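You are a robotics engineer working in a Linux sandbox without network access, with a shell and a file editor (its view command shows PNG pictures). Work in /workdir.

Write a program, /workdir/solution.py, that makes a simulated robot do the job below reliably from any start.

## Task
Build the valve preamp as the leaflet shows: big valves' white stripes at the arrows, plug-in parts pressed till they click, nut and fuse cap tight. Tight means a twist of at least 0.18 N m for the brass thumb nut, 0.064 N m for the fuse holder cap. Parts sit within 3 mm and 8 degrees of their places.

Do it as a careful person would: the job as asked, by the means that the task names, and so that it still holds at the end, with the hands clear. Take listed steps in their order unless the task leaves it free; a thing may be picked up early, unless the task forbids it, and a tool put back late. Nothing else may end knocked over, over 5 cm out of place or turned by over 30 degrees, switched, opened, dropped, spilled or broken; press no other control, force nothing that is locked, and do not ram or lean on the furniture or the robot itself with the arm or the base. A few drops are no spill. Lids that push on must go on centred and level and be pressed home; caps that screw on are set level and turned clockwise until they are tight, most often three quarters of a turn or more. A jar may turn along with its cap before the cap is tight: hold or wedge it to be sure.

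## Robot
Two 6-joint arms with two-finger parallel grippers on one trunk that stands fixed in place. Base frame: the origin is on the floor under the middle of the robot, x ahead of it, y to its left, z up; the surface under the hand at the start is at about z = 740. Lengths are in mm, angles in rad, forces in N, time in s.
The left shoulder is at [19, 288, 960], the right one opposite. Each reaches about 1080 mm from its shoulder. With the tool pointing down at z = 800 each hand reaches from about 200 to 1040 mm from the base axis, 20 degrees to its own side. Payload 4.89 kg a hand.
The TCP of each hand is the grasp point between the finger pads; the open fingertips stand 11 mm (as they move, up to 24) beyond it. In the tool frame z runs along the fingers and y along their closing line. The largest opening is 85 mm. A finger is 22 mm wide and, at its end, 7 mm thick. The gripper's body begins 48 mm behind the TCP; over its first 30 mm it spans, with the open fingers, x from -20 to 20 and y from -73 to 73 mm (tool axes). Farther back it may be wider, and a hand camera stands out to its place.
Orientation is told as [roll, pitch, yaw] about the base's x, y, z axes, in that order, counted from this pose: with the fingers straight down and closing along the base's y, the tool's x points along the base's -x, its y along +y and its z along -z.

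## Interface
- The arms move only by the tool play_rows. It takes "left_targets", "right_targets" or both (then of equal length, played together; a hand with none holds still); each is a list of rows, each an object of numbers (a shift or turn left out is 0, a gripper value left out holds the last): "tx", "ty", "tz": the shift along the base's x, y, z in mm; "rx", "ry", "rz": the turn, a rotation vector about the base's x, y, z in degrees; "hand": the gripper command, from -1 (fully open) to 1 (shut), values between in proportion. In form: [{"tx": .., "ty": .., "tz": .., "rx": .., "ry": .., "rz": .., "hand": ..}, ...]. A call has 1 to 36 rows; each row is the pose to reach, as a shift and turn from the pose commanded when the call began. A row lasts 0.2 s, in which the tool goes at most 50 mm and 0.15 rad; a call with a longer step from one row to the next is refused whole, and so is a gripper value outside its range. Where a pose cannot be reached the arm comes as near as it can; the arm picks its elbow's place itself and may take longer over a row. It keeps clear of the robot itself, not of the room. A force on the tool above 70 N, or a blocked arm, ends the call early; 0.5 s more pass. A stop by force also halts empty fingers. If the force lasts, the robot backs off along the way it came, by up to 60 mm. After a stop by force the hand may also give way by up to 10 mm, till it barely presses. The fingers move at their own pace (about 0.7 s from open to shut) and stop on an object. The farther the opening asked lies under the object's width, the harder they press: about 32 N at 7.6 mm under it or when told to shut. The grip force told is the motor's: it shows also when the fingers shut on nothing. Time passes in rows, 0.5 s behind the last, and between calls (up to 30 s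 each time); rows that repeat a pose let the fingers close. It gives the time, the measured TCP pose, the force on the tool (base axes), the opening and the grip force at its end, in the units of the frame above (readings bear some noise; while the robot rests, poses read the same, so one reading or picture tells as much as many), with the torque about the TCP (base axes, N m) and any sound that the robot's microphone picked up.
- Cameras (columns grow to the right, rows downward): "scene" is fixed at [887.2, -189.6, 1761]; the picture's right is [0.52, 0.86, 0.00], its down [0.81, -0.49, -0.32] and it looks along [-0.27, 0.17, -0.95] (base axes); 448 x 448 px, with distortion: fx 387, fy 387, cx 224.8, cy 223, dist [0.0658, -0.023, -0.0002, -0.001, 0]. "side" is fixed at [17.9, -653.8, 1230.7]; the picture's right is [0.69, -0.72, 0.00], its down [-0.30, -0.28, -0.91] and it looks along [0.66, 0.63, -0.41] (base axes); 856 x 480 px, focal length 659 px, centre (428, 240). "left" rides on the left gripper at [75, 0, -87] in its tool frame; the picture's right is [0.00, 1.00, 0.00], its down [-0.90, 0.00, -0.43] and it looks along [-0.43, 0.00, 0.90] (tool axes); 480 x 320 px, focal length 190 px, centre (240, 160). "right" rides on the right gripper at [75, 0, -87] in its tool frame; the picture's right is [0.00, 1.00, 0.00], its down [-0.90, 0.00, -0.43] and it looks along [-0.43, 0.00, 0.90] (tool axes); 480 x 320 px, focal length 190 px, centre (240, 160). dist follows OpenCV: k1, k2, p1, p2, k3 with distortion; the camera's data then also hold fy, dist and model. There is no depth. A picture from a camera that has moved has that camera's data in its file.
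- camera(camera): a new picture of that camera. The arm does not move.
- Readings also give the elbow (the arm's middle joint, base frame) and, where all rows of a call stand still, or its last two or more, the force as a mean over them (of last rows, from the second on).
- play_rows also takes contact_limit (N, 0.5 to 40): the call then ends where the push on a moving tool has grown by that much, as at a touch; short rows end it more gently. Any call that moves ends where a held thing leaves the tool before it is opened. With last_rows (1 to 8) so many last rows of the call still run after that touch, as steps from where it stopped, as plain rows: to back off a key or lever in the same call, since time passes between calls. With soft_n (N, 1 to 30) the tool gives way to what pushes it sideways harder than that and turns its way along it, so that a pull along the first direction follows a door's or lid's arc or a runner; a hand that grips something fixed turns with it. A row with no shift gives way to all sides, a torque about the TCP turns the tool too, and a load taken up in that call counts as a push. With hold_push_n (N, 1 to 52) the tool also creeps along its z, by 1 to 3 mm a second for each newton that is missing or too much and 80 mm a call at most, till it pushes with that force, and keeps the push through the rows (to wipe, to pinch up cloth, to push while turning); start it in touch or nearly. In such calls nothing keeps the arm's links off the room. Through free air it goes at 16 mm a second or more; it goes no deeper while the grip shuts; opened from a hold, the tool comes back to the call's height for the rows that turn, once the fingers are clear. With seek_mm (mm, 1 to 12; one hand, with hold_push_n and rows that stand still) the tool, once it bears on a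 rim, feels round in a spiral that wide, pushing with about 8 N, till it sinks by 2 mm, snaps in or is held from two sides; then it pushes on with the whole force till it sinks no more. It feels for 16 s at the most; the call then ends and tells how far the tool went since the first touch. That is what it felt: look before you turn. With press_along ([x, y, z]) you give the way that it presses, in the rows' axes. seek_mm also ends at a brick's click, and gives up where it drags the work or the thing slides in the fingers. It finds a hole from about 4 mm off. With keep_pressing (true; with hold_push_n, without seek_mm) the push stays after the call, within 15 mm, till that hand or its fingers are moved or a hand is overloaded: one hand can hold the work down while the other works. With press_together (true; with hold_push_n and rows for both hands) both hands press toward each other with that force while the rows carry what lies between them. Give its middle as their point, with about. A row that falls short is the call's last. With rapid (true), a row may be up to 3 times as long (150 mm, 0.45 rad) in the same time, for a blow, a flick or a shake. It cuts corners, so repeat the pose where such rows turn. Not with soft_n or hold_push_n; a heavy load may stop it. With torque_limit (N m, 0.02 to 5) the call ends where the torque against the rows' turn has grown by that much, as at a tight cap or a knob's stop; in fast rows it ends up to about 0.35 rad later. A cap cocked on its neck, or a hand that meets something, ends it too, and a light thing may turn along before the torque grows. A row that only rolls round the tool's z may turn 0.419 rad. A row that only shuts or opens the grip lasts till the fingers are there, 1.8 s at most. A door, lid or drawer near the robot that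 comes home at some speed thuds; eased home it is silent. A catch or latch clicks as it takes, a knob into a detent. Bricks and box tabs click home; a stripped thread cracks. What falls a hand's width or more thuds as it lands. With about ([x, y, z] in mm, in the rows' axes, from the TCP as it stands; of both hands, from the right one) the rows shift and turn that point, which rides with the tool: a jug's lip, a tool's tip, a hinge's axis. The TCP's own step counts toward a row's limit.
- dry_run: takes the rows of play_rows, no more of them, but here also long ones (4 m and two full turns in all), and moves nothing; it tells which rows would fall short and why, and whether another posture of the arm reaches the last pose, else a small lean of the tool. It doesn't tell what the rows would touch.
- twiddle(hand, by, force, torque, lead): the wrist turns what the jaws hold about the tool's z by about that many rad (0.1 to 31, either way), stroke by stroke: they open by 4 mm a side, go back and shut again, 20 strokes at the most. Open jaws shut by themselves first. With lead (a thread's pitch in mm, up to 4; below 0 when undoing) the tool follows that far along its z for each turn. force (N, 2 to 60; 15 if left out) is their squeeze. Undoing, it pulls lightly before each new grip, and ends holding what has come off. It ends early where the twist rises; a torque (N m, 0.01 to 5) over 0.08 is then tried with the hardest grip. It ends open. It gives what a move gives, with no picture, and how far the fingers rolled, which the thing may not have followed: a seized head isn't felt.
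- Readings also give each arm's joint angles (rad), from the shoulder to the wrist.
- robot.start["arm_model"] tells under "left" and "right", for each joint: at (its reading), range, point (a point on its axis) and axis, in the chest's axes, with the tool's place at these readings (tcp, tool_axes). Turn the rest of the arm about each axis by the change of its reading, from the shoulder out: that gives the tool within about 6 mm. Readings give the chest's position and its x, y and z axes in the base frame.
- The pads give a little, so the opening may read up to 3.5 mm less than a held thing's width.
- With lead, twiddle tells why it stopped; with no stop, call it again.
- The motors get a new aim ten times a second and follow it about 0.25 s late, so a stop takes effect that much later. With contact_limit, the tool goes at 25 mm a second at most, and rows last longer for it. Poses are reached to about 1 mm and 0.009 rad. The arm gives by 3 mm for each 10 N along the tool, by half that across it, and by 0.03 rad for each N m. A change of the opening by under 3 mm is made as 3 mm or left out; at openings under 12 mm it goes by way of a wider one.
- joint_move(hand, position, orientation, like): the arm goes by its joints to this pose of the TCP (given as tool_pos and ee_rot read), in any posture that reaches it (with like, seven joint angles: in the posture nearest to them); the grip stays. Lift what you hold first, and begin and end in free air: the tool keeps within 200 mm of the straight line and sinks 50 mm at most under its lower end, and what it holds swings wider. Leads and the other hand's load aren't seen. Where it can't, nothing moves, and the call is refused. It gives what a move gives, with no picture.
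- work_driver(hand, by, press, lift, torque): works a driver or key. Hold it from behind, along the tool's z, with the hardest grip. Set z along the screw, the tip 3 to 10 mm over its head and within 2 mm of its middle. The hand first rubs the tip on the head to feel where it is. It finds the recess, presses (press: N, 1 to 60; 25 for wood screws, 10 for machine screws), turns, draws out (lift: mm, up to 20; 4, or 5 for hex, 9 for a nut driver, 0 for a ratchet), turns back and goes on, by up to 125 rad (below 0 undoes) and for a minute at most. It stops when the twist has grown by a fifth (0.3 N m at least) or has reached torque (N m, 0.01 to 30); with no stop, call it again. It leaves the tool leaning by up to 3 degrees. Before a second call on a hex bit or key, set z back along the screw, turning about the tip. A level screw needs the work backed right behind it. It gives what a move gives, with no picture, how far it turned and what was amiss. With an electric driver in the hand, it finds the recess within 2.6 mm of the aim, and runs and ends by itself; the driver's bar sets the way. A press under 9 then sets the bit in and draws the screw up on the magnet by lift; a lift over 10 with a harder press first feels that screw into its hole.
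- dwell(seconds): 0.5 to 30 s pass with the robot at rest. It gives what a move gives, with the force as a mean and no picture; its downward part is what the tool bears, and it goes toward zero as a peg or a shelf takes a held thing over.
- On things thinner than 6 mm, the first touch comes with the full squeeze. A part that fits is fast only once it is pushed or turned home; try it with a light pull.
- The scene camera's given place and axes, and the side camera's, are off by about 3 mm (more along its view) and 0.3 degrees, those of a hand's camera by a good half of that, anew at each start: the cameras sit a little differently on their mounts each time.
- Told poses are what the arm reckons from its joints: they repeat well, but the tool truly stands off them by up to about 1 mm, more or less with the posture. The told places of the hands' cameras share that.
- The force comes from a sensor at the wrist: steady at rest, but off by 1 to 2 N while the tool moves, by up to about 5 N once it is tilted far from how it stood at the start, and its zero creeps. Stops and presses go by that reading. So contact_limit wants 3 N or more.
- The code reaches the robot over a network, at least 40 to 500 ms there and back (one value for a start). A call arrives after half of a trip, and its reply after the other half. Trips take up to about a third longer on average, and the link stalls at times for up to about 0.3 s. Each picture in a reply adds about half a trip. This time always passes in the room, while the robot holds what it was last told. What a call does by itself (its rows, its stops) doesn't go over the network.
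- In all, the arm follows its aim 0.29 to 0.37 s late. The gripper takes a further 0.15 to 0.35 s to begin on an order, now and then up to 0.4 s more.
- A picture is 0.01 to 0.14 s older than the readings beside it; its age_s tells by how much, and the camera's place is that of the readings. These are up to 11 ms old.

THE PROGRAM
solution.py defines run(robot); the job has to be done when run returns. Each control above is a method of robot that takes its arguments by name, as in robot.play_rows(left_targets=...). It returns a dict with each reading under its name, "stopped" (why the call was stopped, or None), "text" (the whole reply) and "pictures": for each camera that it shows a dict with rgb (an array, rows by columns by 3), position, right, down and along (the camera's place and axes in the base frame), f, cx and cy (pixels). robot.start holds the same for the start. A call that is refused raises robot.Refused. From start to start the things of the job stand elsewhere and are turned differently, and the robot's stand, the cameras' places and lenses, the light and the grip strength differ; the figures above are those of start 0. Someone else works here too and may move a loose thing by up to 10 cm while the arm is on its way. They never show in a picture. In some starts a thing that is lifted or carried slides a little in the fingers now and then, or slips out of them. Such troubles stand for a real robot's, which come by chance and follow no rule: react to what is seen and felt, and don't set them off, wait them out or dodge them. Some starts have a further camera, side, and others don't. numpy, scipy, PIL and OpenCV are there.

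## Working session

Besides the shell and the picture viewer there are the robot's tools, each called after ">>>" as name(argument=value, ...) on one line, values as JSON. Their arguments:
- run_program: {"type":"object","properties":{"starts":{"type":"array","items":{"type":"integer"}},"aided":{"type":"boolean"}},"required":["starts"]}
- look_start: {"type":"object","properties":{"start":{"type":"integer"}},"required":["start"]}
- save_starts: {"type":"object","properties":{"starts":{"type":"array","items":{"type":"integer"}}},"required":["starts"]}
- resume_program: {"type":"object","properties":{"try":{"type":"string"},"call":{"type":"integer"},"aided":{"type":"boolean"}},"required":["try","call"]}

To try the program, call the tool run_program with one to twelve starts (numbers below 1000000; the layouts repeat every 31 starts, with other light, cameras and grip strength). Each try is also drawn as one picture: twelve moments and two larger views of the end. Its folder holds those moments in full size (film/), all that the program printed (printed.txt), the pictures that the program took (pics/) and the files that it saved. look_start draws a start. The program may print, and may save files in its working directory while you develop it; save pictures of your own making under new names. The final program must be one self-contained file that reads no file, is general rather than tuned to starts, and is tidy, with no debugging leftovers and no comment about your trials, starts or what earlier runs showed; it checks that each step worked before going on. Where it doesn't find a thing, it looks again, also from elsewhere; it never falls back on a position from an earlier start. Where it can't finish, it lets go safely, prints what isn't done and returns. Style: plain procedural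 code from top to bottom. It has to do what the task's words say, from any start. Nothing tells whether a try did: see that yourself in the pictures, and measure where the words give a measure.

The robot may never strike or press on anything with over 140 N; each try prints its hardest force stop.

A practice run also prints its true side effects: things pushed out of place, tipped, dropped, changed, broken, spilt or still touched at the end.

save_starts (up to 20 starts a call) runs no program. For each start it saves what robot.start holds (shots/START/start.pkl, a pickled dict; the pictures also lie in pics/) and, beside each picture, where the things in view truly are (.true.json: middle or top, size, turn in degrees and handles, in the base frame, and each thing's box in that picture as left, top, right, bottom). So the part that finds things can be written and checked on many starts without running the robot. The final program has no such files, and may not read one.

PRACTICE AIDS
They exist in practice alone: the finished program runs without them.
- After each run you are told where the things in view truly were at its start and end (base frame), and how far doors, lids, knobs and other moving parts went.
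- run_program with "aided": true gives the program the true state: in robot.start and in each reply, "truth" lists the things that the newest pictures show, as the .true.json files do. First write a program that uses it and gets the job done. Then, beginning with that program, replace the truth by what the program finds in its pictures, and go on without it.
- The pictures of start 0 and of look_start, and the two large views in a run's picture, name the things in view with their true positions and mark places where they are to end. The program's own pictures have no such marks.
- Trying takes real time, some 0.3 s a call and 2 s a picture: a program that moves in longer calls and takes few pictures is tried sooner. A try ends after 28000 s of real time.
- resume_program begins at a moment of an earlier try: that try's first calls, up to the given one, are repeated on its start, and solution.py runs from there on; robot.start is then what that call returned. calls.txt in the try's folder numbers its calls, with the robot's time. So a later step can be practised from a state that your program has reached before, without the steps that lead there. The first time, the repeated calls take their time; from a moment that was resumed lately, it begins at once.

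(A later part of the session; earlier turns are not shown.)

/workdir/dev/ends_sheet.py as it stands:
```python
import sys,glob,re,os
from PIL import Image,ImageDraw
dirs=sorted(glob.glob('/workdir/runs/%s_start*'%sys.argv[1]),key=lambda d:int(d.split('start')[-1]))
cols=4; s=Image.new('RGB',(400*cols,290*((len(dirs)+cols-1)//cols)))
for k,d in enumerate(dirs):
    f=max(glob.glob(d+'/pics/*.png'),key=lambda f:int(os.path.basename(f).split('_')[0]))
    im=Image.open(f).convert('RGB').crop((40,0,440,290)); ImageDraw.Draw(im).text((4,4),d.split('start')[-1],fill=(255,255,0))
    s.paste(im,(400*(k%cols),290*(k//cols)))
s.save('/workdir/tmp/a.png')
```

View /workdir/tmp/b.png

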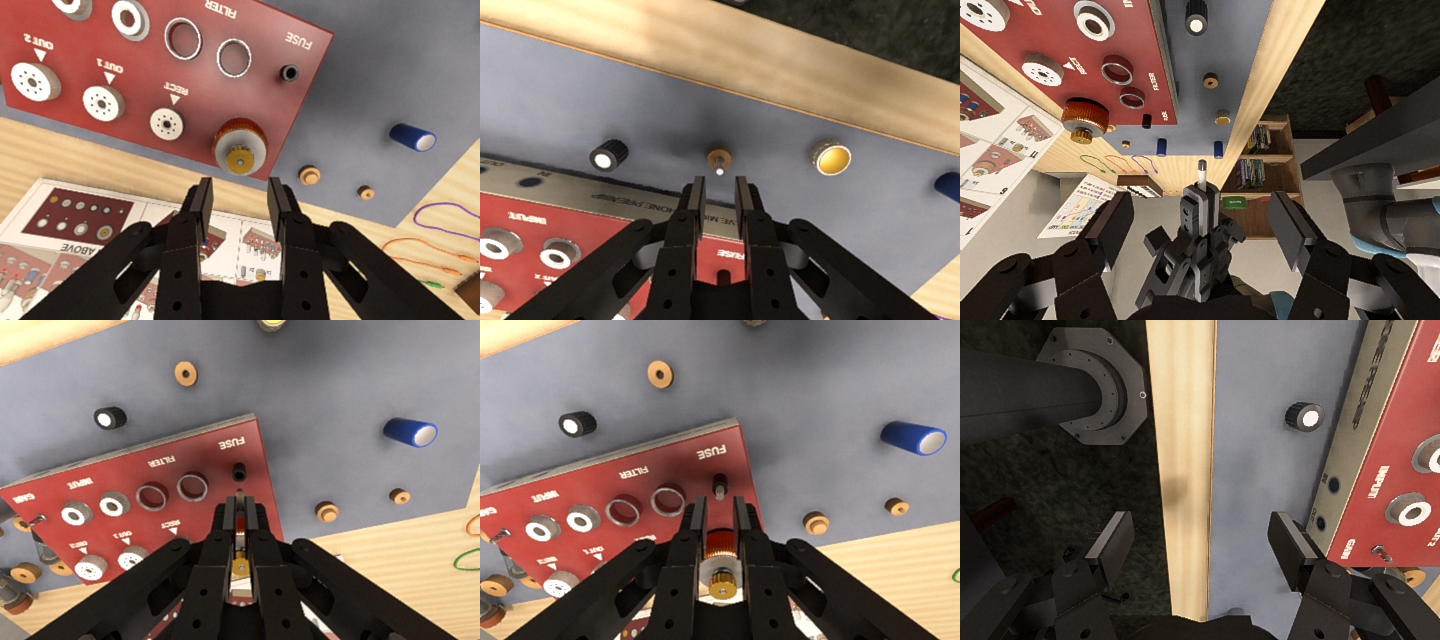

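>>> run_program(starts=[1008,1009,1010,1011,1012,1013,1014,1015], aided=false)

```text
start 1008: the program ran to its end; ended at 1532 s after 781 calls; force stops 0; side effects: none; picture: runs/022_start1008/film.png
truly, at the start (base frame, mm): preamp chassis middle [462.0, -56.0, 800.0], turned -89.0 degrees; rubber transformer pad middle [532.0, 166.0, 763.0], turned -89.0 degrees; ring transformer middle [565.0, 345.0, 764.0], turned 39.0 degrees; steel clamp disc middle [529.0, 266.0, 764.0], turned -89.0 degrees; cartridge fuse middle [320.0, 30.0, 765.0], turned -89.0 degrees; brass thumb nut middle [329.0, 278.0, 755.0], turned 29.0 degrees; rectifier valve middle [634.0, -339.0, 759.0], turned -171.0 degrees; output valve middle [626.0, -270.0, 759.0], turned 100.0 degrees; output valve middle [487.0, -481.0, 763.0], turned 176.0 degrees; small input valve middle [447.0, -272.0, 779.0], turned -89.0 degrees; valve shield middle [371.0, -254.0, 780.0], turned 6.0 degrees; small input valve middle [366.0, -314.0, 777.0], turned 0.0 degrees; valve shield middle [331.0, -183.0, 780.0], turned 87.0 degrees; filter capacitor middle [279.0, 304.0, 771.0], turned -174.0 degrees; filter capacitor middle [584.0, 153.0, 771.0], turned -92.0 degrees; fuse holder cap middle [310.0, -78.0, 761.0], turned 44.0 degrees
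truly, at the end (base frame, mm): preamp chassis middle [462.0, -56.0, 800.0], turned -89.0 degrees; rubber transformer pad middle [503.0, 45.0, 799.0], turned -134.0 degrees; ring transformer middle [503.0, 45.0, 816.0], turned -20.0 degrees; steel clamp disc middle [503.0, 46.0, 834.0], turned -147.0 degrees; cartridge fuse middle [419.0, 63.0, 813.0], turned -117.0 degrees; brass thumb nut middle [503.0, 45.0, 843.0], turned 42.0 degrees; rectifier valve middle [507.0, -35.0, 850.0], turned -89.0 degrees; output valve middle [508.0, -100.0, 843.0], turned -89.0 degrees; output valve middle [510.0, -163.0, 843.0], turned -88.0 degrees; small input valve middle [429.0, -134.0, 827.0], turned -42.0 degrees; valve shield middle [429.0, -134.0, 828.0], turned 83.0 degrees; small input valve middle [428.0, -85.0, 827.0], turned 1.0 degrees; valve shield middle [428.0, -85.0, 828.0], turned 153.0 degrees; filter capacitor middle [425.0, 11.0, 819.0], turned 176.0 degrees; filter capacitor middle [427.0, -36.0, 819.0], turned -164.0 degrees; fuse holder cap middle [419.0, 63.0, 821.0], turned 116.0 degrees
the output has moved
the preamp is built

start 1009: the program ran to its end; ended at 1632 s after 789 calls; force stops 0; side effects: none; picture: runs/022_start1009/film.png
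truly, at the start (base frame, mm): preamp chassis middle [495.0, 14.0, 800.0], turned -98.0 degrees; rubber transformer pad middle [553.0, 213.0, 763.0], turned -92.0 degrees; ring transformer middle [324.0, 152.0, 764.0], turned 69.0 degrees; steel clamp disc middle [557.0, 312.0, 764.0], turned -92.0 degrees; cartridge fuse middle [333.0, 91.0, 765.0], turned -92.0 degrees; brass thumb nut middle [499.0, 321.0, 755.0], turned 69.0 degrees; rectifier valve middle [528.0, -297.0, 802.0], turned -52.0 degrees; output valve middle [579.0, -227.0, 764.0], turned 33.0 degrees; output valve middle [591.0, -375.0, 785.0], turned 161.0 degrees; small input valve middle [480.0, -237.0, 777.0], turned 36.0 degrees; valve shield middle [378.0, -410.0, 780.0], turned -60.0 degrees; small input valve middle [423.0, -351.0, 777.0], turned 178.0 degrees; valve shield middle [339.0, -172.0, 780.0], turned 80.0 degrees; filter capacitor middle [423.0, 267.0, 771.0], turned -130.0 degrees; filter capacitor middle [395.0, 345.0, 771.0], turned -99.0 degrees; fuse holder cap middle [302.0, -8.0, 761.0], turned -15.0 degrees
truly, at the end (base frame, mm): preamp chassis middle [495.0, 14.0, 800.0], turned -99.0 degrees; rubber transformer pad middle [553.0, 107.0, 799.0], turned -146.0 degrees; ring transformer middle [553.0, 105.0, 816.0], turned 16.0 degrees; steel clamp disc middle [553.0, 106.0, 834.0], turned -146.0 degrees; cartridge fuse middle [474.0, 138.0, 813.0], turned -114.0 degrees; brass thumb nut middle [553.0, 106.0, 843.0], turned -13.0 degrees; rectifier valve middle [543.0, 27.0, 850.0], turned -98.0 degrees; output valve middle [524.0, -100.0, 843.0], turned -97.0 degrees; output valve middle [533.0, -37.0, 843.0], turned -99.0 degrees; small input valve middle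 [457.0, -9.0, 827.0], turned 104.0 degrees; valve shield middle [449.0, -57.0, 828.0], turned -69.0 degrees; small input valve middle [449.0, -57.0, 827.0], turned -115.0 degrees; valve shield middle [457.0, -9.0, 828.0], turned 141.0 degrees; filter capacitor middle [471.0, 86.0, 819.0], turned 176.0 degrees; filter capacitor middle [464.0, 40.0, 819.0], turned 147.0 degrees; fuse holder cap middle [474.0, 138.0, 821.0], turned 30.0 degrees
the output did not go home
the preamp is built

start 1010: the program ran to its end; ended at 1289 s after 806 calls; force stops 0; side effects: none; picture: runs/022_start1010/film.png
truly, at the start (base frame, mm): preamp chassis middle [616.0, 59.0, 800.0], turned -90.0 degrees; rubber transformer pad middle [693.0, 278.0, 763.0], turned -90.0 degrees; ring transformer middle [407.0, 109.0, 762.0], turned 108.0 degrees; steel clamp disc middle [693.0, 378.0, 764.0], turned -90.0 degrees; cartridge fuse middle [477.0, 150.0, 765.0], turned -90.0 degrees; brass thumb nut middle [525.0, 444.0, 755.0], turned -168.0 degrees; rectifier valve middle [703.0, -198.0, 769.0], turned 92.0 degrees; output valve middle [675.0, -117.0, 764.0], turned -72.0 degrees; output valve middle [619.0, -307.0, 764.0], turned 11.0 degrees; small input valve middle [532.0, -150.0, 777.0], turned 9.0 degrees; valve shield middle [474.0, 21.0, 780.0], turned 167.0 degrees; small input valve middle [559.0, -208.0, 777.0], turned -167.0 degrees; valve shield middle [491.0, -301.0, 780.0], turned -88.0 degrees; filter capacitor middle [612.0, 315.0, 771.0], turned 59.0 degrees; filter capacitor middle [769.0, 233.0, 752.0], turned -91.0 degrees; fuse holder cap middle [476.0, 103.0, 761.0], turned 96.0 degrees
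truly, at the end (base frame, mm): preamp chassis middle [617.0, 59.0, 800.0], turned -90.0 degrees; rubber transformer pad middle [660.0, 159.0, 799.0], turned -122.0 degrees; ring transformer middle [660.0, 159.0, 816.0], turned 77.0 degrees; steel clamp disc middle [660.0, 159.0, 834.0], turned -135.0 degrees; cartridge fuse middle [578.0, 179.0, 813.0], turned -120.0 degrees; brass thumb nut middle [660.0, 159.0, 843.0], turned 115.0 degrees; rectifier valve middle [662.0, 78.0, 850.0], turned -90.0 degrees; output valve middle [661.0, -50.0, 843.0], turned -89.0 degrees; output valve middle [661.0, 13.0, 843.0], turned -90.0 degrees; small input valve middle [581.0, -18.0, 827.0], turned 53.0 degrees; valve shield middle [581.0, -18.0, 828.0], turned 119.0 degrees; small input valve middle [581.0, 31.0, 827.0], turned -107.0 degrees; valve shield middle [581.0, 31.0, 828.0], turned -12.0 degrees; filter capacitor middle [582.0, 127.0, 819.0], turned -3.0 degrees; filter capacitor middle [582.0, 80.0, 819.0], turned -132.0 degrees; fuse holder cap middle [577.0, 179.0, 821.0], turned 75.0 degrees
the preamp is built

start 1011: the program ran to its end; ended at 1611 s after 860 calls; force stops 0; side effects: none; picture: runs/022_start1011/film.png
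truly, at the start (base frame, mm): preamp chassis middle [616.0, 6.0, 800.0], turned 91.0 degrees; rubber transformer pad middle [640.0, 210.0, 763.0], turned -90.0 degrees; ring transformer middle [411.0, 373.0, 764.0], turned 117.0 degrees; steel clamp disc middle [640.0, 310.0, 764.0], turned -90.0 degrees; cartridge fuse middle [425.0, 80.0, 765.0], turned -90.0 degrees; brass thumb nut middle [502.0, 323.0, 755.0], turned -26.0 degrees; rectifier valve middle [635.0, -300.0, 802.0], turned -50.0 degrees; output valve middle [547.0, -167.0, 764.0], turned 103.0 degrees; output valve middle [575.0, -382.0, 764.0], turned -166.0 degrees; small input valve middle [465.0, -219.0, 777.0], turned 104.0 degrees; valve shield middle [396.0, -217.0, 780.0], turned -25.0 degrees; small input valve middle [485.0, -356.0, 759.0], turned -26.0 degrees; valve shield middle [430.0, -255.0, 764.0], turned -21.0 degrees; filter capacitor middle [451.0, 170.0, 771.0], turned 79.0 degrees; filter capacitor middle [371.0, 52.0, 771.0], turned 18.0 degrees; fuse holder cap middle [400.0, -28.0, 761.0], turned 136.0 degrees
truly, at the end (base frame, mm): preamp chassis middle [616.0, 6.0, 800.0], turned 90.0 degrees; rubber transformer pad middle [573.0, -93.0, 799.0], turned -149.0 degrees; ring transformer middle [573.0, -93.0, 816.0], turned 54.0 degrees; steel clamp disc middle [573.0, -94.0, 834.0], turned -150.0 degrees; cartridge fuse middle [656.0, -113.0, 813.0], turned -133.0 degrees; brass thumb nut middle [573.0, -94.0, 843.0], turned -129.0 degrees; rectifier valve middle [571.0, -14.0, 850.0], turned 90.0 degrees; output valve middle [570.0, 114.0, 843.0], turned 90.0 degrees; output valve middle [570.0, 51.0, 843.0], turned 90.0 degrees; small input valve middle [650.0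, 84.0, 827.0], turned 149.0 degrees; valve shield middle [650.0, 35.0, 828.0], turned 36.0 degrees; small input valve middle [650.0, 35.0, 827.0], turned -180.0 degrees; valve shield middle [650.0, 84.0, 828.0], turned 148.0 degrees; filter capacitor middle [651.0, -61.0, 819.0], turned 34.0 degrees; filter capacitor middle [651.0, -14.0, 819.0], turned -56.0 degrees; fuse holder cap middle [656.0, -113.0, 821.0], turned 162.0 degrees
the transformer has moved
the preamp is built

start 1012: the program ran to its end; ended at 1320 s after 811 calls; force stops 0; side effects: none; picture: runs/022_start1012/film.png
truly, at the start (base frame, mm): preamp chassis middle [464.0, -77.0, 800.0], turned -96.0 degrees; rubber transformer pad middle [532.0, 163.0, 763.0], turned -90.0 degrees; ring transformer middle [303.0, -118.0, 764.0], turned 84.0 degrees; steel clamp disc middle [532.0, 263.0, 764.0], turned -90.0 degrees; cartridge fuse middle [318.0, 31.0, 765.0], turned -90.0 degrees; brass thumb nut middle [370.0, 195.0, 755.0], turned 76.0 degrees; rectifier valve middle [558.0, -395.0, 768.0], turned -120.0 degrees; output valve middle [530.0, -273.0, 795.0], turned -120.0 degrees; output valve middle [545.0, -460.0, 764.0], turned 120.0 degrees; small input valve middle [475.0, -262.0, 777.0], turned -93.0 degrees; valve shield middle [341.0, -417.0, 780.0], turned -15.0 degrees; small input valve middle [457.0, -383.0, 777.0], turned 49.0 degrees; valve shield middle [465.0, -318.0, 780.0], turned -25.0 degrees; filter capacitor middle [279.0, 109.0, 771.0], turned -64.0 degrees; filter capacitor middle [266.0, 289.0, 771.0], turned 48.0 degrees; fuse holder cap middle [313.0, -9.0, 761.0], turned 53.0 degrees
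truly, at the end (base frame, mm): preamp chassis middle [464.0, -77.0, 800.0], turned -96.0 degrees; rubber transformer pad middle [518.0, 18.0, 799.0], turned -143.0 degrees; ring transformer middle [517.0, 18.0, 816.0], turned 138.0 degrees; steel clamp disc middle [518.0, 19.0, 834.0], turned -139.0 degrees; cartridge fuse middle [438.0, 47.0, 813.0], turned -126.0 degrees; brass thumb nut middle [518.0, 18.0, 843.0], turned -16.0 degrees; rectifier valve middle [511.0, -62.0, 850.0], turned -96.0 degrees; output valve middle [497.0, -189.0, 843.0], turned -96.0 degrees; output valve middle [504.0, -126.0, 843.0], turned -97.0 degrees; small input valve middle [421.0, -149.0, 827.0], turned -9.0 degrees; valve shield middle [426.0, -101.0, 828.0], turned -21.0 degrees; small input valve middle [426.0, -101.0, 827.0], turned 133.0 degrees; valve shield middle [421.0, -149.0, 828.0], turned 60.0 degrees; filter capacitor middle [437.0, -5.0, 819.0], turned -115.0 degrees; filter capacitor middle [432.0, -52.0, 819.0], turned 102.0 degrees; fuse holder cap middle [437.0, 47.0, 821.0], turned 44.0 degrees
the preamp is built

start 1013: the program ran to its end; ended at 1558 s after 789 calls; force stops 0; side effects: none; picture: runs/022_start1013/film.png
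truly, at the start (base frame, mm): preamp chassis middle [487.0, -34.0, 800.0], turned -107.0 degrees; rubber transformer pad middle [524.0, 209.0, 763.0], turned -88.0 degrees; ring transformer middle [295.0, 258.0, 764.0], turned 82.0 degrees; steel clamp disc middle [521.0, 309.0, 764.0], turned -88.0 degrees; cartridge fuse middle [313.0, 72.0, 765.0], turned -88.0 degrees; brass thumb nut middle [376.0, 282.0, 755.0], turned 158.0 degrees; rectifier valve middle [604.0, -350.0, 766.0], turned -93.0 degrees; output valve middle [602.0, -250.0, 785.0], turned -71.0 degrees; output valve middle [474.0, -436.0, 763.0], turned 175.0 degrees; small input valve middle [443.0, -229.0, 779.0], turned -88.0 degrees; valve shield middle [295.0, -360.0, 780.0], turned 93.0 degrees; small input valve middle [417.0, -359.0, 777.0], turned -104.0 degrees; valve shield middle [477.0, -321.0, 780.0], turned -45.0 degrees; filter capacitor middle [377.0, 387.0, 771.0], turned 141.0 degrees; filter capacitor middle [264.0, 180.0, 771.0], turned -151.0 degrees; fuse holder cap middle [316.0, -8.0, 761.0], turned -88.0 degrees
truly, at the end (base frame, mm): preamp chassis middle [487.0, -34.0, 800.0], turned -107.0 degrees; rubber transformer pad middle [557.0, 49.0, 799.0], turned -122.0 degrees; ring transformer middle [558.0, 48.0, 816.0], turned 70.0 degrees; steel clamp disc middle [557.0, 49.0, 834.0], turned -133.0 degrees; cartridge fuse middle [484.0, 92.0, 813.0], turned -136.0 degrees; brass thumb nut middle [557.0, 49.0, 843.0], turned 68.0 degrees; rectifier valve middle [536.0, -28.0, 850.0], turned -107.0 degrees; output valve middle [517.0, -91.0, 843.0], turned -108.0 degrees; output valve middle [498.0, -151.0, 843.0], turned -106.0 degrees; small input valve middle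 [431.0, -98.0, 827.0], turned -11.0 degrees; valve shield middle [431.0, -98.0, 828.0], turned 133.0 degrees; small input valve middle [445.0, -51.0, 827.0], turned -31.0 degrees; valve shield middle [445.0, -51.0, 828.0], turned 12.0 degrees; filter capacitor middle [473.0, 41.0, 819.0], turned 141.0 degrees; filter capacitor middle [460.0, -4.0, 819.0], turned -140.0 degrees; fuse holder cap middle [484.0, 92.0, 821.0], turned -43.0 degrees
the cap may have moved
the cap has moved
the preamp is built

start 1014: the program ran to its end; ended at 1484 s after 794 calls; force stops 0; side effects: none; picture: runs/022_start1014/film.png
truly, at the start (base frame, mm): preamp chassis middle [457.0, 40.0, 800.0], turned -89.0 degrees; rubber transformer pad middle [552.0, 265.0, 763.0], turned -92.0 degrees; ring transformer middle [344.0, 434.0, 764.0], turned 10.0 degrees; steel clamp disc middle [555.0, 365.0, 764.0], turned -92.0 degrees; cartridge fuse middle [334.0, 141.0, 765.0], turned -92.0 degrees; brass thumb nut middle [413.0, 388.0, 755.0], turned -15.0 degrees; rectifier valve middle [492.0, -255.0, 768.0], turned 9.0 degrees; output valve middle [604.0, -196.0, 785.0], turned -3.0 degrees; output valve middle [462.0, -356.0, 764.0], turned 101.0 degrees; small input valve middle [410.0, -188.0, 777.0], turned -48.0 degrees; valve shield middle [305.0, -215.0, 780.0], turned -134.0 degrees; small input valve middle [408.0, -253.0, 777.0], turned 24.0 degrees; valve shield middle [328.0, -285.0, 780.0], turned -121.0 degrees; filter capacitor middle [303.0, 344.0, 771.0], turned 63.0 degrees; filter capacitor middle [470.0, 434.0, 771.0], turned 96.0 degrees; fuse holder cap middle [331.0, 61.0, 761.0], turned -92.0 degrees
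truly, at the end (base frame, mm): preamp chassis middle [456.0, 40.0, 800.0], turned -89.0 degrees; rubber transformer pad middle [498.0, 141.0, 799.0], turned -136.0 degrees; ring transformer middle [499.0, 141.0, 816.0], turned 27.0 degrees; steel clamp disc middle [498.0, 141.0, 834.0], turned -136.0 degrees; cartridge fuse middle [415.0, 160.0, 813.0], turned -149.0 degrees; brass thumb nut middle [498.0, 141.0, 843.0], turned -112.0 degrees; rectifier valve middle [501.0, 61.0, 850.0], turned -88.0 degrees; output valve middle [503.0, -67.0, 843.0], turned -90.0 degrees; output valve middle [502.0, -4.0, 843.0], turned -89.0 degrees; small input valve middle [422.0, -37.0, 827.0], turned 13.0 degrees; valve shield middle [422.0, -37.0, 828.0], turned -149.0 degrees; small input valve middle [422.0, 12.0, 827.0], turned 99.0 degrees; valve shield middle [422.0, 12.0, 828.0], turned -120.0 degrees; filter capacitor middle [421.0, 61.0, 819.0], turned 77.0 degrees; filter capacitor middle [421.0, 108.0, 819.0], turned 25.0 degrees; fuse holder cap middle [415.0, 160.0, 821.0], turned -140.0 degrees
the preamp is built

start 1015: the program ran to its end; ended at 1452 s after 753 calls; force stops 0; side effects: none; picture: runs/022_start1015/film.png
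truly, at the start (base frame, mm): preamp chassis middle [521.0, 96.0, 800.0], turned -91.0 degrees; rubber transformer pad middle [601.0, 314.0, 763.0], turned -91.0 degrees; ring transformer middle [519.0, 339.0, 764.0], turned 33.0 degrees; steel clamp disc middle [604.0, 414.0, 764.0], turned -91.0 degrees; cartridge fuse middle [383.0, 190.0, 765.0], turned -91.0 degrees; brass thumb nut middle [462.0, 501.0, 755.0], turned -78.0 degrees; rectifier valve middle [583.0, -195.0, 802.0], turned -51.0 degrees; output valve middle [650.0, -120.0, 785.0], turned 108.0 degrees; output valve middle [617.0, -311.0, 764.0], turned -58.0 degrees; small input valve middle [473.0, -105.0, 777.0], turned 113.0 degrees; valve shield middle [400.0, -90.0, 780.0], turned -4.0 degrees; small input valve middle [456.0, -173.0, 777.0], turned -82.0 degrees; valve shield middle [367.0, -205.0, 780.0], turned 51.0 degrees; filter capacitor middle [437.0, 391.0, 771.0], turned -112.0 degrees; filter capacitor middle [390.0, 425.0, 771.0], turned -69.0 degrees; fuse holder cap middle [334.0, 102.0, 761.0], turned -162.0 degrees
truly, at the end (base frame, mm): preamp chassis middle [520.0, 97.0, 800.0], turned -91.0 degrees; rubber transformer pad middle [566.0, 196.0, 799.0], turned -138.0 degrees; ring transformer middle [566.0, 197.0, 816.0], turned -13.0 degrees; steel clamp disc middle [565.0, 195.0, 834.0], turned -137.0 degrees; cartridge fuse middle [483.0, 218.0, 813.0], turned -138.0 degrees; brass thumb nut middle [566.0, 196.0, 843.0], turned 151.0 degrees; rectifier valve middle [566.0, 116.0, 850.0], turned -91.0 degrees; output valve middle [563.0, -12.0, 843.0], turned -92.0 degrees; output valve middle [564.0, 51.0, 843.0], turned -92.0 degrees; small input valve middle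 [484.0, 21.0, 827.0], turned 157.0 degrees; valve shield middle [484.0, 21.0, 828.0], turned 56.0 degrees; small input valve middle [485.0, 70.0, 827.0], turned -24.0 degrees; valve shield middle [485.0, 70.0, 828.0], turned 121.0 degrees; filter capacitor middle [487.0, 166.0, 819.0], turned -174.0 degrees; filter capacitor middle [486.0, 119.0, 819.0], turned -175.0 degrees; fuse holder cap middle [483.0, 218.0, 821.0], turned -176.0 degrees
the preamp is built
```

```bash
cd /workdir; python3 dev/ends_sheet.py 022
```

```text
(no output)
```

View /workdir/tmp/a.png

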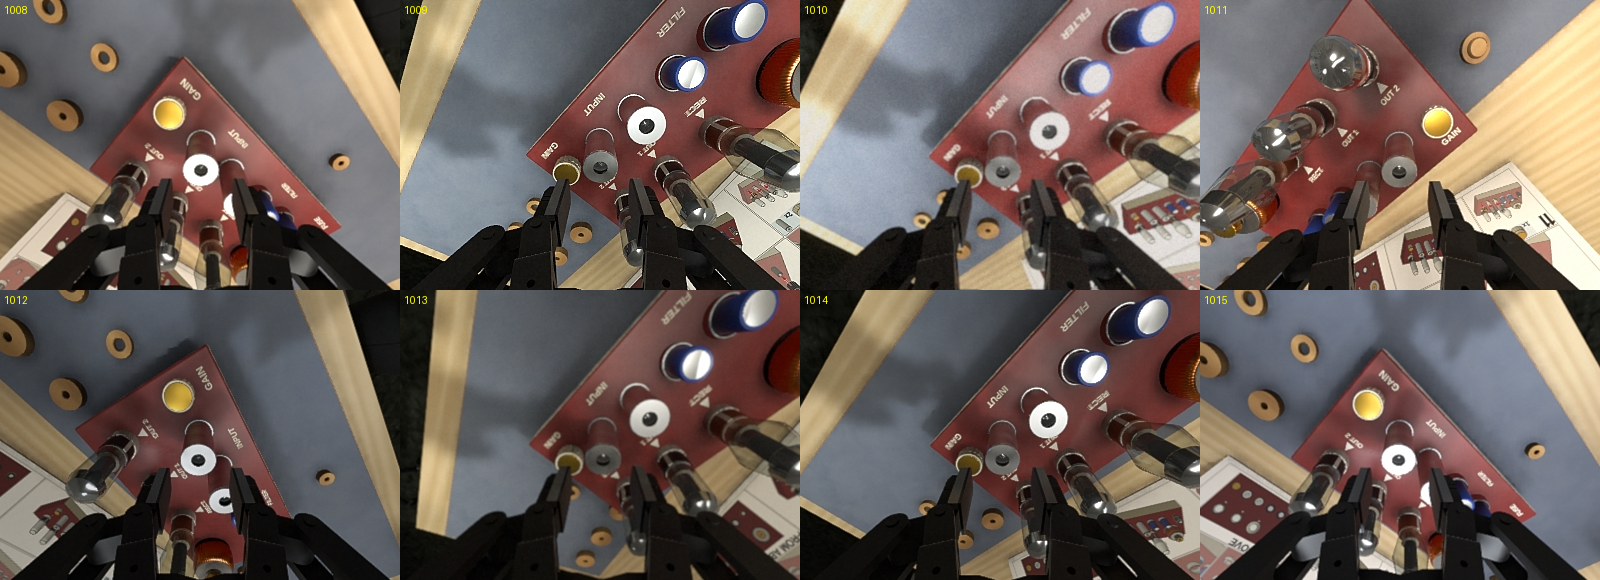

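>>> run_program(starts=[1016,1017,1018,1019,1020,1021,1022,1023], aided=false)

```text
start 1016: the program ran to its end; ended at 1436 s after 809 calls; force stops 0; side effects: none; picture: runs/023_start1016/film.png
truly, at the start (base frame, mm): preamp chassis middle [567.0, -8.0, 800.0], turned -90.0 degrees; rubber transformer pad middle [641.0, 212.0, 763.0], turned -90.0 degrees; ring transformer middle [406.0, 148.0, 764.0], turned -4.0 degrees; steel clamp disc middle [641.0, 312.0, 764.0], turned -90.0 degrees; cartridge fuse middle [426.0, 81.0, 765.0], turned -90.0 degrees; brass thumb nut middle [510.0, 327.0, 755.0], turned 71.0 degrees; rectifier valve middle [805.0, -302.0, 760.0], turned 14.0 degrees; output valve middle [690.0, -247.0, 763.0], turned -68.0 degrees; output valve middle [705.0, -390.0, 785.0], turned -80.0 degrees; small input valve middle [530.0, -250.0, 777.0], turned 17.0 degrees; valve shield middle [407.0, -36.0, 780.0], turned 88.0 degrees; small input valve middle [589.0, -370.0, 777.0], turned -93.0 degrees; valve shield middle [378.0, -293.0, 780.0], turned -14.0 degrees; filter capacitor middle [725.0, 229.0, 752.0], turned 89.0 degrees; filter capacitor middle [722.0, 363.0, 752.0], turned 90.0 degrees; fuse holder cap middle [454.0, -14.0, 761.0], turned -70.0 degrees
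truly, at the end (base frame, mm): preamp chassis middle [567.0, -8.0, 800.0], turned -90.0 degrees; rubber transformer pad middle [611.0, 92.0, 799.0], turned -120.0 degrees; ring transformer middle [609.0, 91.0, 816.0], turned -34.0 degrees; steel clamp disc middle [610.0, 92.0, 834.0], turned -134.0 degrees; cartridge fuse middle [527.0, 111.0, 813.0], turned -119.0 degrees; brass thumb nut middle [610.0, 92.0, 843.0], turned -22.0 degrees; rectifier valve middle [612.0, 12.0, 850.0], turned -89.0 degrees; output valve middle [612.0, -116.0, 843.0], turned -89.0 degrees; output valve middle [612.0, -53.0, 843.0], turned -91.0 degrees; small input valve middle [532.0, -85.0, 827.0], turned 61.0 degrees; valve shield middle [532.0, -36.0, 828.0], turned 132.0 degrees; small input valve middle [532.0, -36.0, 827.0], turned -19.0 degrees; valve shield middle [532.0, -85.0, 828.0], turned 94.0 degrees; filter capacitor middle [532.0, 13.0, 819.0], turned 27.0 degrees; filter capacitor middle [532.0, 60.0, 819.0], turned -4.0 degrees; fuse holder cap middle [527.0, 112.0, 821.0], turned -28.0 degrees
the preamp is built

start 1017: the program ran to its end; ended at 1295 s after 814 calls; force stops 0; side effects: none; picture: runs/023_start1017/film.png
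truly, at the start (base frame, mm): preamp chassis middle [563.0, -110.0, 800.0], turned -91.0 degrees; rubber transformer pad middle [642.0, 108.0, 763.0], turned -91.0 degrees; ring transformer middle [692.0, 294.0, 764.0], turned -79.0 degrees; steel clamp disc middle [644.0, 208.0, 764.0], turned -91.0 degrees; cartridge fuse middle [425.0, -18.0, 765.0], turned -91.0 degrees; brass thumb nut middle [458.0, 169.0, 755.0], turned 56.0 degrees; rectifier valve middle [701.0, -293.0, 763.0], turned 121.0 degrees; output valve middle [588.0, -344.0, 764.0], turned -159.0 degrees; output valve middle [552.0, -455.0, 764.0], turned -57.0 degrees; small input valve middle [539.0, -325.0, 779.0], turned -91.0 degrees; valve shield middle [578.0, -518.0, 780.0], turned -132.0 degrees; small input valve middle [513.0, -377.0, 777.0], turned -130.0 degrees; valve shield middle [486.0, -307.0, 780.0], turned 85.0 degrees; filter capacitor middle [615.0, 293.0, 771.0], turned -124.0 degrees; filter capacitor middle [446.0, 44.0, 771.0], turned 77.0 degrees; fuse holder cap middle [390.0, -114.0, 761.0], turned -157.0 degrees
truly, at the end (base frame, mm): preamp chassis middle [563.0, -110.0, 800.0], turned -91.0 degrees; rubber transformer pad middle [607.0, -11.0, 799.0], turned -139.0 degrees; ring transformer middle [607.0, -11.0, 816.0], turned -140.0 degrees; steel clamp disc middle [608.0, -11.0, 834.0], turned -138.0 degrees; cartridge fuse middle [525.0, 10.0, 813.0], turned -62.0 degrees; brass thumb nut middle [608.0, -11.0, 843.0], turned -18.0 degrees; rectifier valve middle [608.0, -91.0, 850.0], turned -91.0 degrees; output valve middle [606.0, -219.0, 843.0], turned -91.0 degrees; output valve middle [607.0, -156.0, 843.0], turned -91.0 degrees; small input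 valve middle [526.0, -187.0, 827.0], turned -60.0 degrees; valve shield middle [526.0, -187.0, 828.0], turned -43.0 degrees; small input valve middle [527.0, -138.0, 827.0], turned -106.0 degrees; valve shield middle [527.0, -138.0, 828.0], turned 113.0 degrees; filter capacitor middle [528.0, -89.0, 819.0], turned 152.0 degrees; filter capacitor middle [529.0, -42.0, 819.0], turned 48.0 degrees; fuse holder cap middle [525.0, 10.0, 821.0], turned -104.0 degrees
the small did not go home
the preamp is built

start 1018: the program ran to its end; ended at 1340 s after 791 calls; force stops 0; side effects: none; picture: runs/023_start1018/film.png
truly, at the start (base frame, mm): preamp chassis middle [565.0, -10.0, 800.0], turned -90.0 degrees; rubber transformer pad middle [640.0, 210.0, 763.0], turned -90.0 degrees; ring transformer middle [391.0, 298.0, 764.0], turned -161.0 degrees; steel clamp disc middle [640.0, 310.0, 764.0], turned -90.0 degrees; cartridge fuse middle [425.0, 80.0, 765.0], turned -90.0 degrees; brass thumb nut middle [508.0, 298.0, 755.0], turned 163.0 degrees; rectifier valve middle [636.0, -336.0, 768.0], turned 70.0 degrees; output valve middle [635.0, -225.0, 795.0], turned -120.0 degrees; output valve middle [570.0, -374.0, 764.0], turned -136.0 degrees; small input valve middle [510.0, -269.0, 777.0], turned 85.0 degrees; valve shield middle [448.0, -191.0, 780.0], turned 60.0 degrees; small input valve middle [502.0, -347.0, 777.0], turned -87.0 degrees; valve shield middle [374.0, -160.0, 780.0], turned 113.0 degrees; filter capacitor middle [414.0, 375.0, 771.0], turned 116.0 degrees; filter capacitor middle [692.0, 349.0, 771.0], turned 158.0 degrees; fuse holder cap middle [425.0, 0.0, 761.0], turned -90.0 degrees
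truly, at the end (base frame, mm): preamp chassis middle [565.0, -9.0, 800.0], turned -90.0 degrees; rubber transformer pad middle [608.0, 91.0, 799.0], turned -121.0 degrees; ring transformer middle [608.0, 91.0, 816.0], turned 154.0 degrees; steel clamp disc middle [608.0, 91.0, 834.0], turned -134.0 degrees; cartridge fuse middle [525.0, 111.0, 813.0], turned -117.0 degrees; brass thumb nut middle [608.0, 91.0, 843.0], turned 75.0 degrees; rectifier valve middle [610.0, 11.0, 850.0], turned -90.0 degrees; output valve middle [610.0, -117.0, 843.0], turned -90.0 degrees; output valve middle [610.0, -54.0, 843.0], turned -90.0 degrees; small input valve middle [530.0, -37.0, 827.0], turned 159.0 degrees; valve shield middle [530.0, -37.0, 828.0], turned 135.0 degrees; small input valve middle [530.0, -86.0, 827.0], turned -42.0 degrees; valve shield middle [530.0, -86.0, 828.0], turned -172.0 degrees; filter capacitor middle [530.0, 59.0, 819.0], turned 41.0 degrees; filter capacitor middle [530.0, 12.0, 819.0], turned 82.0 degrees; fuse holder cap middle [525.0, 111.0, 821.0], turned -111.0 degrees
the preamp is built

start 1019: the program ran to its end; ended at 1298 s after 797 calls; force stops 0; side effects: none; picture: runs/023_start1019/film.png
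truly, at the start (base frame, mm): preamp chassis middle [521.0, 44.0, 800.0], turned -88.0 degrees; rubber transformer pad middle [589.0, 266.0, 763.0], turned -88.0 degrees; ring transformer middle [418.0, 402.0, 764.0], turned -44.0 degrees; steel clamp disc middle [587.0, 366.0, 764.0], turned -88.0 degrees; cartridge fuse middle [378.0, 130.0, 765.0], turned -88.0 degrees; brass thumb nut middle [482.0, 246.0, 755.0], turned 149.0 degrees; rectifier valve middle [656.0, -292.0, 766.0], turned -115.0 degrees; output valve middle [552.0, -177.0, 764.0], turned 31.0 degrees; output valve middle [560.0, -319.0, 764.0], turned -150.0 degrees; small input valve middle [488.0, -188.0, 777.0], turned 85.0 degrees; valve shield middle [372.0, -116.0, 780.0], turned -83.0 degrees; small input valve middle [486.0, -301.0, 777.0], turned -129.0 degrees; valve shield middle [434.0, -358.0, 780.0], turned 26.0 degrees; filter capacitor middle [336.0, 352.0, 771.0], turned 90.0 degrees; filter capacitor middle [371.0, 309.0, 771.0], turned -85.0 degrees; fuse holder cap middle [391.0, 86.0, 761.0], turned 27.0 degrees
truly, at the end (base frame, mm): preamp chassis middle [520.0, 44.0, 800.0], turned -88.0 degrees; rubber transformer pad middle [560.0, 145.0, 799.0], turned -131.0 degrees; ring transformer middle [561.0, 145.0, 816.0], turned -102.0 degrees; steel clamp disc middle [561.0, 145.0, 834.0], turned -131.0 degrees; cartridge fuse middle [477.0, 163.0, 813.0], turned -117.0 degrees; brass thumb nut middle [560.0, 145.0, 843.0], turned 51.0 degrees; rectifier valve middle [565.0, 65.0, 850.0], turned -88.0 degrees; output valve middle [567.0, 0.0, 843.0], turned -88.0 degrees; output valve middle [569.0, -63.0, 843.0], turned -88.0 degrees; small input valve middle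 [488.0, -34.0, 827.0], turned 132.0 degrees; valve shield middle [486.0, 15.0, 828.0], turned -41.0 degrees; small input valve middle [486.0, 15.0, 827.0], turned -54.0 degrees; valve shield middle [488.0, -34.0, 828.0], turned 133.0 degrees; filter capacitor middle [485.0, 64.0, 819.0], turned 107.0 degrees; filter capacitor middle [483.0, 111.0, 819.0], turned -158.0 degrees; fuse holder cap middle [477.0, 163.0, 821.0], turned 24.0 degrees
the cap may have moved
the cap has moved
the preamp is built

start 1020: the program ran to its end; ended at 1370 s after 811 calls; force stops 0; side effects: none; picture: runs/023_start1020/film.png
truly, at the start (base frame, mm): preamp chassis middle [465.0, 90.0, 800.0], turned -90.0 degrees; rubber transformer pad middle [540.0, 310.0, 763.0], turned -90.0 degrees; ring transformer middle [444.0, 490.0, 764.0], turned -136.0 degrees; steel clamp disc middle [540.0, 410.0, 764.0], turned -90.0 degrees; cartridge fuse middle [325.0, 180.0, 765.0], turned -90.0 degrees; brass thumb nut middle [372.0, 470.0, 755.0], turned -170.0 degrees; rectifier valve middle [706.0, -226.0, 760.0], turned 145.0 degrees; output valve middle [573.0, -99.0, 764.0], turned 4.0 degrees; output valve middle [545.0, -345.0, 785.0], turned 60.0 degrees; small input valve middle [468.0, -134.0, 777.0], turned 138.0 degrees; valve shield middle [394.0, -167.0, 780.0], turned -179.0 degrees; small input valve middle [499.0, -187.0, 777.0], turned 82.0 degrees; valve shield middle [475.0, -238.0, 780.0], turned -103.0 degrees; filter capacitor middle [230.0, 36.0, 752.0], turned -88.0 degrees; filter capacitor middle [364.0, 313.0, 771.0], turned -149.0 degrees; fuse holder cap middle [325.0, 100.0, 761.0], turned -90.0 degrees
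truly, at the end (base frame, mm): preamp chassis middle [465.0, 91.0, 800.0], turned -90.0 degrees; ring transformer middle [508.0, 191.0, 816.0], turned 163.0 degrees; steel clamp disc middle [507.0, 191.0, 834.0], turned -133.0 degrees; cartridge fuse middle [425.0, 211.0, 813.0], turned -137.0 degrees; brass thumb nut middle [508.0, 191.0, 843.0], turned 94.0 degrees; rectifier valve middle [510.0, 111.0, 850.0], turned -90.0 degrees; output valve middle [510.0, -17.0, 843.0], turned -90.0 degrees; output valve middle [510.0, 46.0, 843.0], turned -90.0 degrees; small input valve middle [430.0, 14.0, 827.0], turned -166.0 degrees; valve shield middle [430.0, 14.0, 828.0], turned -103.0 degrees; small input valve middle [430.0, 63.0, 827.0], turned 142.0 degrees; valve shield middle [430.0, 63.0, 828.0], turned -30.0 degrees; filter capacitor middle [430.0, 112.0, 819.0], turned -41.0 degrees; filter capacitor middle [430.0, 159.0, 819.0], turned -149.0 degrees; fuse holder cap middle [425.0, 211.0, 821.0], turned -126.0 degrees; large gain knob middle [425.0, -33.0, 810.0], turned -48.0 degrees
the preamp is built

start 1021: the program ran to its end; ended at 1381 s after 789 calls; force stops 0; side effects: none; picture: runs/023_start1021/film.png
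truly, at the start (base frame, mm): preamp chassis middle [565.0, -10.0, 800.0], turned -90.0 degrees; rubber transformer pad middle [640.0, 210.0, 763.0], turned -90.0 degrees; ring transformer middle [375.0, 181.0, 764.0], turned 9.0 degrees; steel clamp disc middle [640.0, 310.0, 764.0], turned -90.0 degrees; cartridge fuse middle [425.0, 80.0, 765.0], turned -90.0 degrees; brass thumb nut middle [441.0, 247.0, 755.0], turned 121.0 degrees; rectifier valve middle [591.0, -341.0, 768.0], turned -21.0 degrees; output valve middle [736.0, -174.0, 755.0], turned -127.0 degrees; output valve middle [693.0, -395.0, 763.0], turned -126.0 degrees; small input valve middle [523.0, -201.0, 777.0], turned -106.0 degrees; valve shield middle [377.0, -281.0, 780.0], turned -17.0 degrees; small input valve middle [565.0, -275.0, 777.0], turned -88.0 degrees; valve shield middle [610.0, -268.0, 780.0], turned 104.0 degrees; filter capacitor middle [683.0, 371.0, 771.0], turned -114.0 degrees; filter capacitor middle [376.0, 19.0, 771.0], turned -50.0 degrees; fuse holder cap middle [425.0, 0.0, 761.0], turned -90.0 degrees
truly, at the end (base frame, mm): preamp chassis middle [566.0, -10.0, 800.0], turned -90.0 degrees; rubber transformer pad middle [609.0, 90.0, 799.0], turned -121.0 degrees; ring transformer middle [609.0, 90.0, 816.0], turned -36.0 degrees; steel clamp disc middle [609.0, 90.0, 834.0], turned -133.0 degrees; cartridge fuse middle [526.0, 110.0, 813.0], turned -120.0 degrees; brass thumb nut middle [609.0, 90.0, 843.0], turned 34.0 degrees; rectifier valve middle [611.0, 10.0, 850.0], turned -89.0 degrees; output valve middle [610.0, -118.0, 843.0], turned -90.0 degrees; output valve middle [611.0, -55.0, 843.0], turned -90.0 degrees; small input valve middle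 [531.0, -38.0, 827.0], turned -46.0 degrees; valve shield middle [531.0, -87.0, 828.0], turned 59.0 degrees; small input valve middle [531.0, -87.0, 827.0], turned -43.0 degrees; valve shield middle [531.0, -38.0, 828.0], turned 180.0 degrees; filter capacitor middle [531.0, 11.0, 819.0], turned 155.0 degrees; filter capacitor middle [531.0, 58.0, 819.0], turned -81.0 degrees; fuse holder cap middle [526.0, 110.0, 821.0], turned -35.0 degrees
the preamp is built

start 1022: the program ran to its end; ended at 1658 s after 834 calls; force stops 0; side effects: none; picture: runs/023_start1022/film.png
truly, at the start (base frame, mm): preamp chassis middle [520.0, 40.0, 800.0], turned -89.0 degrees; rubber transformer pad middle [592.0, 261.0, 763.0], turned -89.0 degrees; ring transformer middle [338.0, 368.0, 764.0], turned 88.0 degrees; steel clamp disc middle [590.0, 361.0, 764.0], turned -89.0 degrees; cartridge fuse middle [378.0, 128.0, 765.0], turned -89.0 degrees; brass thumb nut middle [439.0, 390.0, 755.0], turned -93.0 degrees; rectifier valve middle [612.0, -213.0, 768.0], turned -91.0 degrees; output valve middle [701.0, -164.0, 755.0], turned -19.0 degrees; output valve middle [541.0, -375.0, 764.0], turned -66.0 degrees; small input valve middle [466.0, -162.0, 777.0], turned 131.0 degrees; valve shield middle [376.0, -107.0, 780.0], turned -169.0 degrees; small input valve middle [505.0, -307.0, 777.0], turned -20.0 degrees; valve shield middle [421.0, -281.0, 780.0], turned 10.0 degrees; filter capacitor middle [645.0, 167.0, 771.0], turned -169.0 degrees; filter capacitor middle [466.0, 346.0, 771.0], turned -64.0 degrees; fuse holder cap middle [371.0, 37.0, 761.0], turned 152.0 degrees
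truly, at the end (base frame, mm): preamp chassis middle [520.0, 40.0, 800.0], turned -89.0 degrees; rubber transformer pad middle [561.0, 140.0, 799.0], turned -132.0 degrees; ring transformer middle [561.0, 141.0, 816.0], turned 75.0 degrees; steel clamp disc middle [562.0, 140.0, 834.0], turned -129.0 degrees; cartridge fuse middle [479.0, 159.0, 813.0], turned -119.0 degrees; brass thumb nut middle [562.0, 141.0, 843.0], turned 162.0 degrees; rectifier valve middle [565.0, 61.0, 850.0], turned -89.0 degrees; output valve middle [567.0, -67.0, 843.0], turned -89.0 degrees; output valve middle [566.0, -4.0, 843.0], turned -90.0 degrees; small input valve middle [486.0, 11.0, 827.0], turned -168.0 degrees; valve shield middle [486.0, -37.0, 828.0], turned -109.0 degrees; small input valve middle [486.0, -37.0, 827.0], turned 42.0 degrees; valve shield middle [486.0, 11.0, 828.0], turned 87.0 degrees; filter capacitor middle [485.0, 60.0, 819.0], turned 131.0 degrees; filter capacitor middle [484.0, 107.0, 819.0], turned -109.0 degrees; fuse holder cap middle [478.0, 159.0, 821.0], turned 149.0 degrees
the nut may have moved
the nut has moved
the preamp is built

start 1023: the program ran to its end; ended at 1370 s after 811 calls; force stops 0; side effects: none; picture: runs/023_start1023/film.png
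truly, at the start (base frame, mm): preamp chassis middle [664.0, -10.0, 800.0], turned -89.0 degrees; rubber transformer pad middle [736.0, 211.0, 763.0], turned -89.0 degrees; ring transformer middle [533.0, 215.0, 764.0], turned 138.0 degrees; steel clamp disc middle [734.0, 311.0, 764.0], turned -89.0 degrees; cartridge fuse middle [523.0, 78.0, 765.0], turned -89.0 degrees; brass thumb nut middle [626.0, 276.0, 755.0], turned -175.0 degrees; rectifier valve middle [758.0, -328.0, 768.0], turned 98.0 degrees; output valve middle [665.0, -201.0, 764.0], turned 69.0 degrees; output valve middle [671.0, -374.0, 764.0], turned -178.0 degrees; small input valve middle [596.0, -230.0, 759.0], turned 140.0 degrees; valve shield middle [482.0, -104.0, 780.0], turned -92.0 degrees; small input valve middle [615.0, -265.0, 777.0], turned -12.0 degrees; valve shield middle [494.0, -336.0, 780.0], turned 23.0 degrees; filter capacitor middle [463.0, 254.0, 771.0], turned 168.0 degrees; filter capacitor middle [527.0, 364.0, 771.0], turned 98.0 degrees; fuse holder cap middle [545.0, -31.0, 761.0], turned -64.0 degrees
truly, at the end (base frame, mm): preamp chassis middle [664.0, -9.0, 800.0], turned -89.0 degrees; rubber transformer pad middle [706.0, 92.0, 799.0], turned -120.0 degrees; ring transformer middle [706.0, 92.0, 816.0], turned 108.0 degrees; steel clamp disc middle [705.0, 91.0, 834.0], turned -133.0 degrees; cartridge fuse middle [622.0, 110.0, 813.0], turned -117.0 degrees; brass thumb nut middle [705.0, 91.0, 843.0], turned 116.0 degrees; rectifier valve middle [709.0, 11.0, 850.0], turned -89.0 degrees; output valve middle [711.0, -117.0, 843.0], turned -89.0 degrees; output valve middle [710.0, -54.0, 843.0], turned -89.0 degrees; small input valve middle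 [630.0, -87.0, 827.0], turned 105.0 degrees; valve shield middle [630.0, -87.0, 828.0], turned -31.0 degrees; small input valve middle [629.0, -38.0, 827.0], turned 33.0 degrees; valve shield middle [629.0, -38.0, 828.0], turned 52.0 degrees; filter capacitor middle [629.0, 11.0, 819.0], turned 79.0 degrees; filter capacitor middle [628.0, 58.0, 819.0], turned 54.0 degrees; fuse holder cap middle [622.0, 110.0, 821.0], turned -38.0 degrees
the preamp is built
```

```bash
cd /workdir; python3 dev/ends_sheet.py 023
```

```text
(no output)
```

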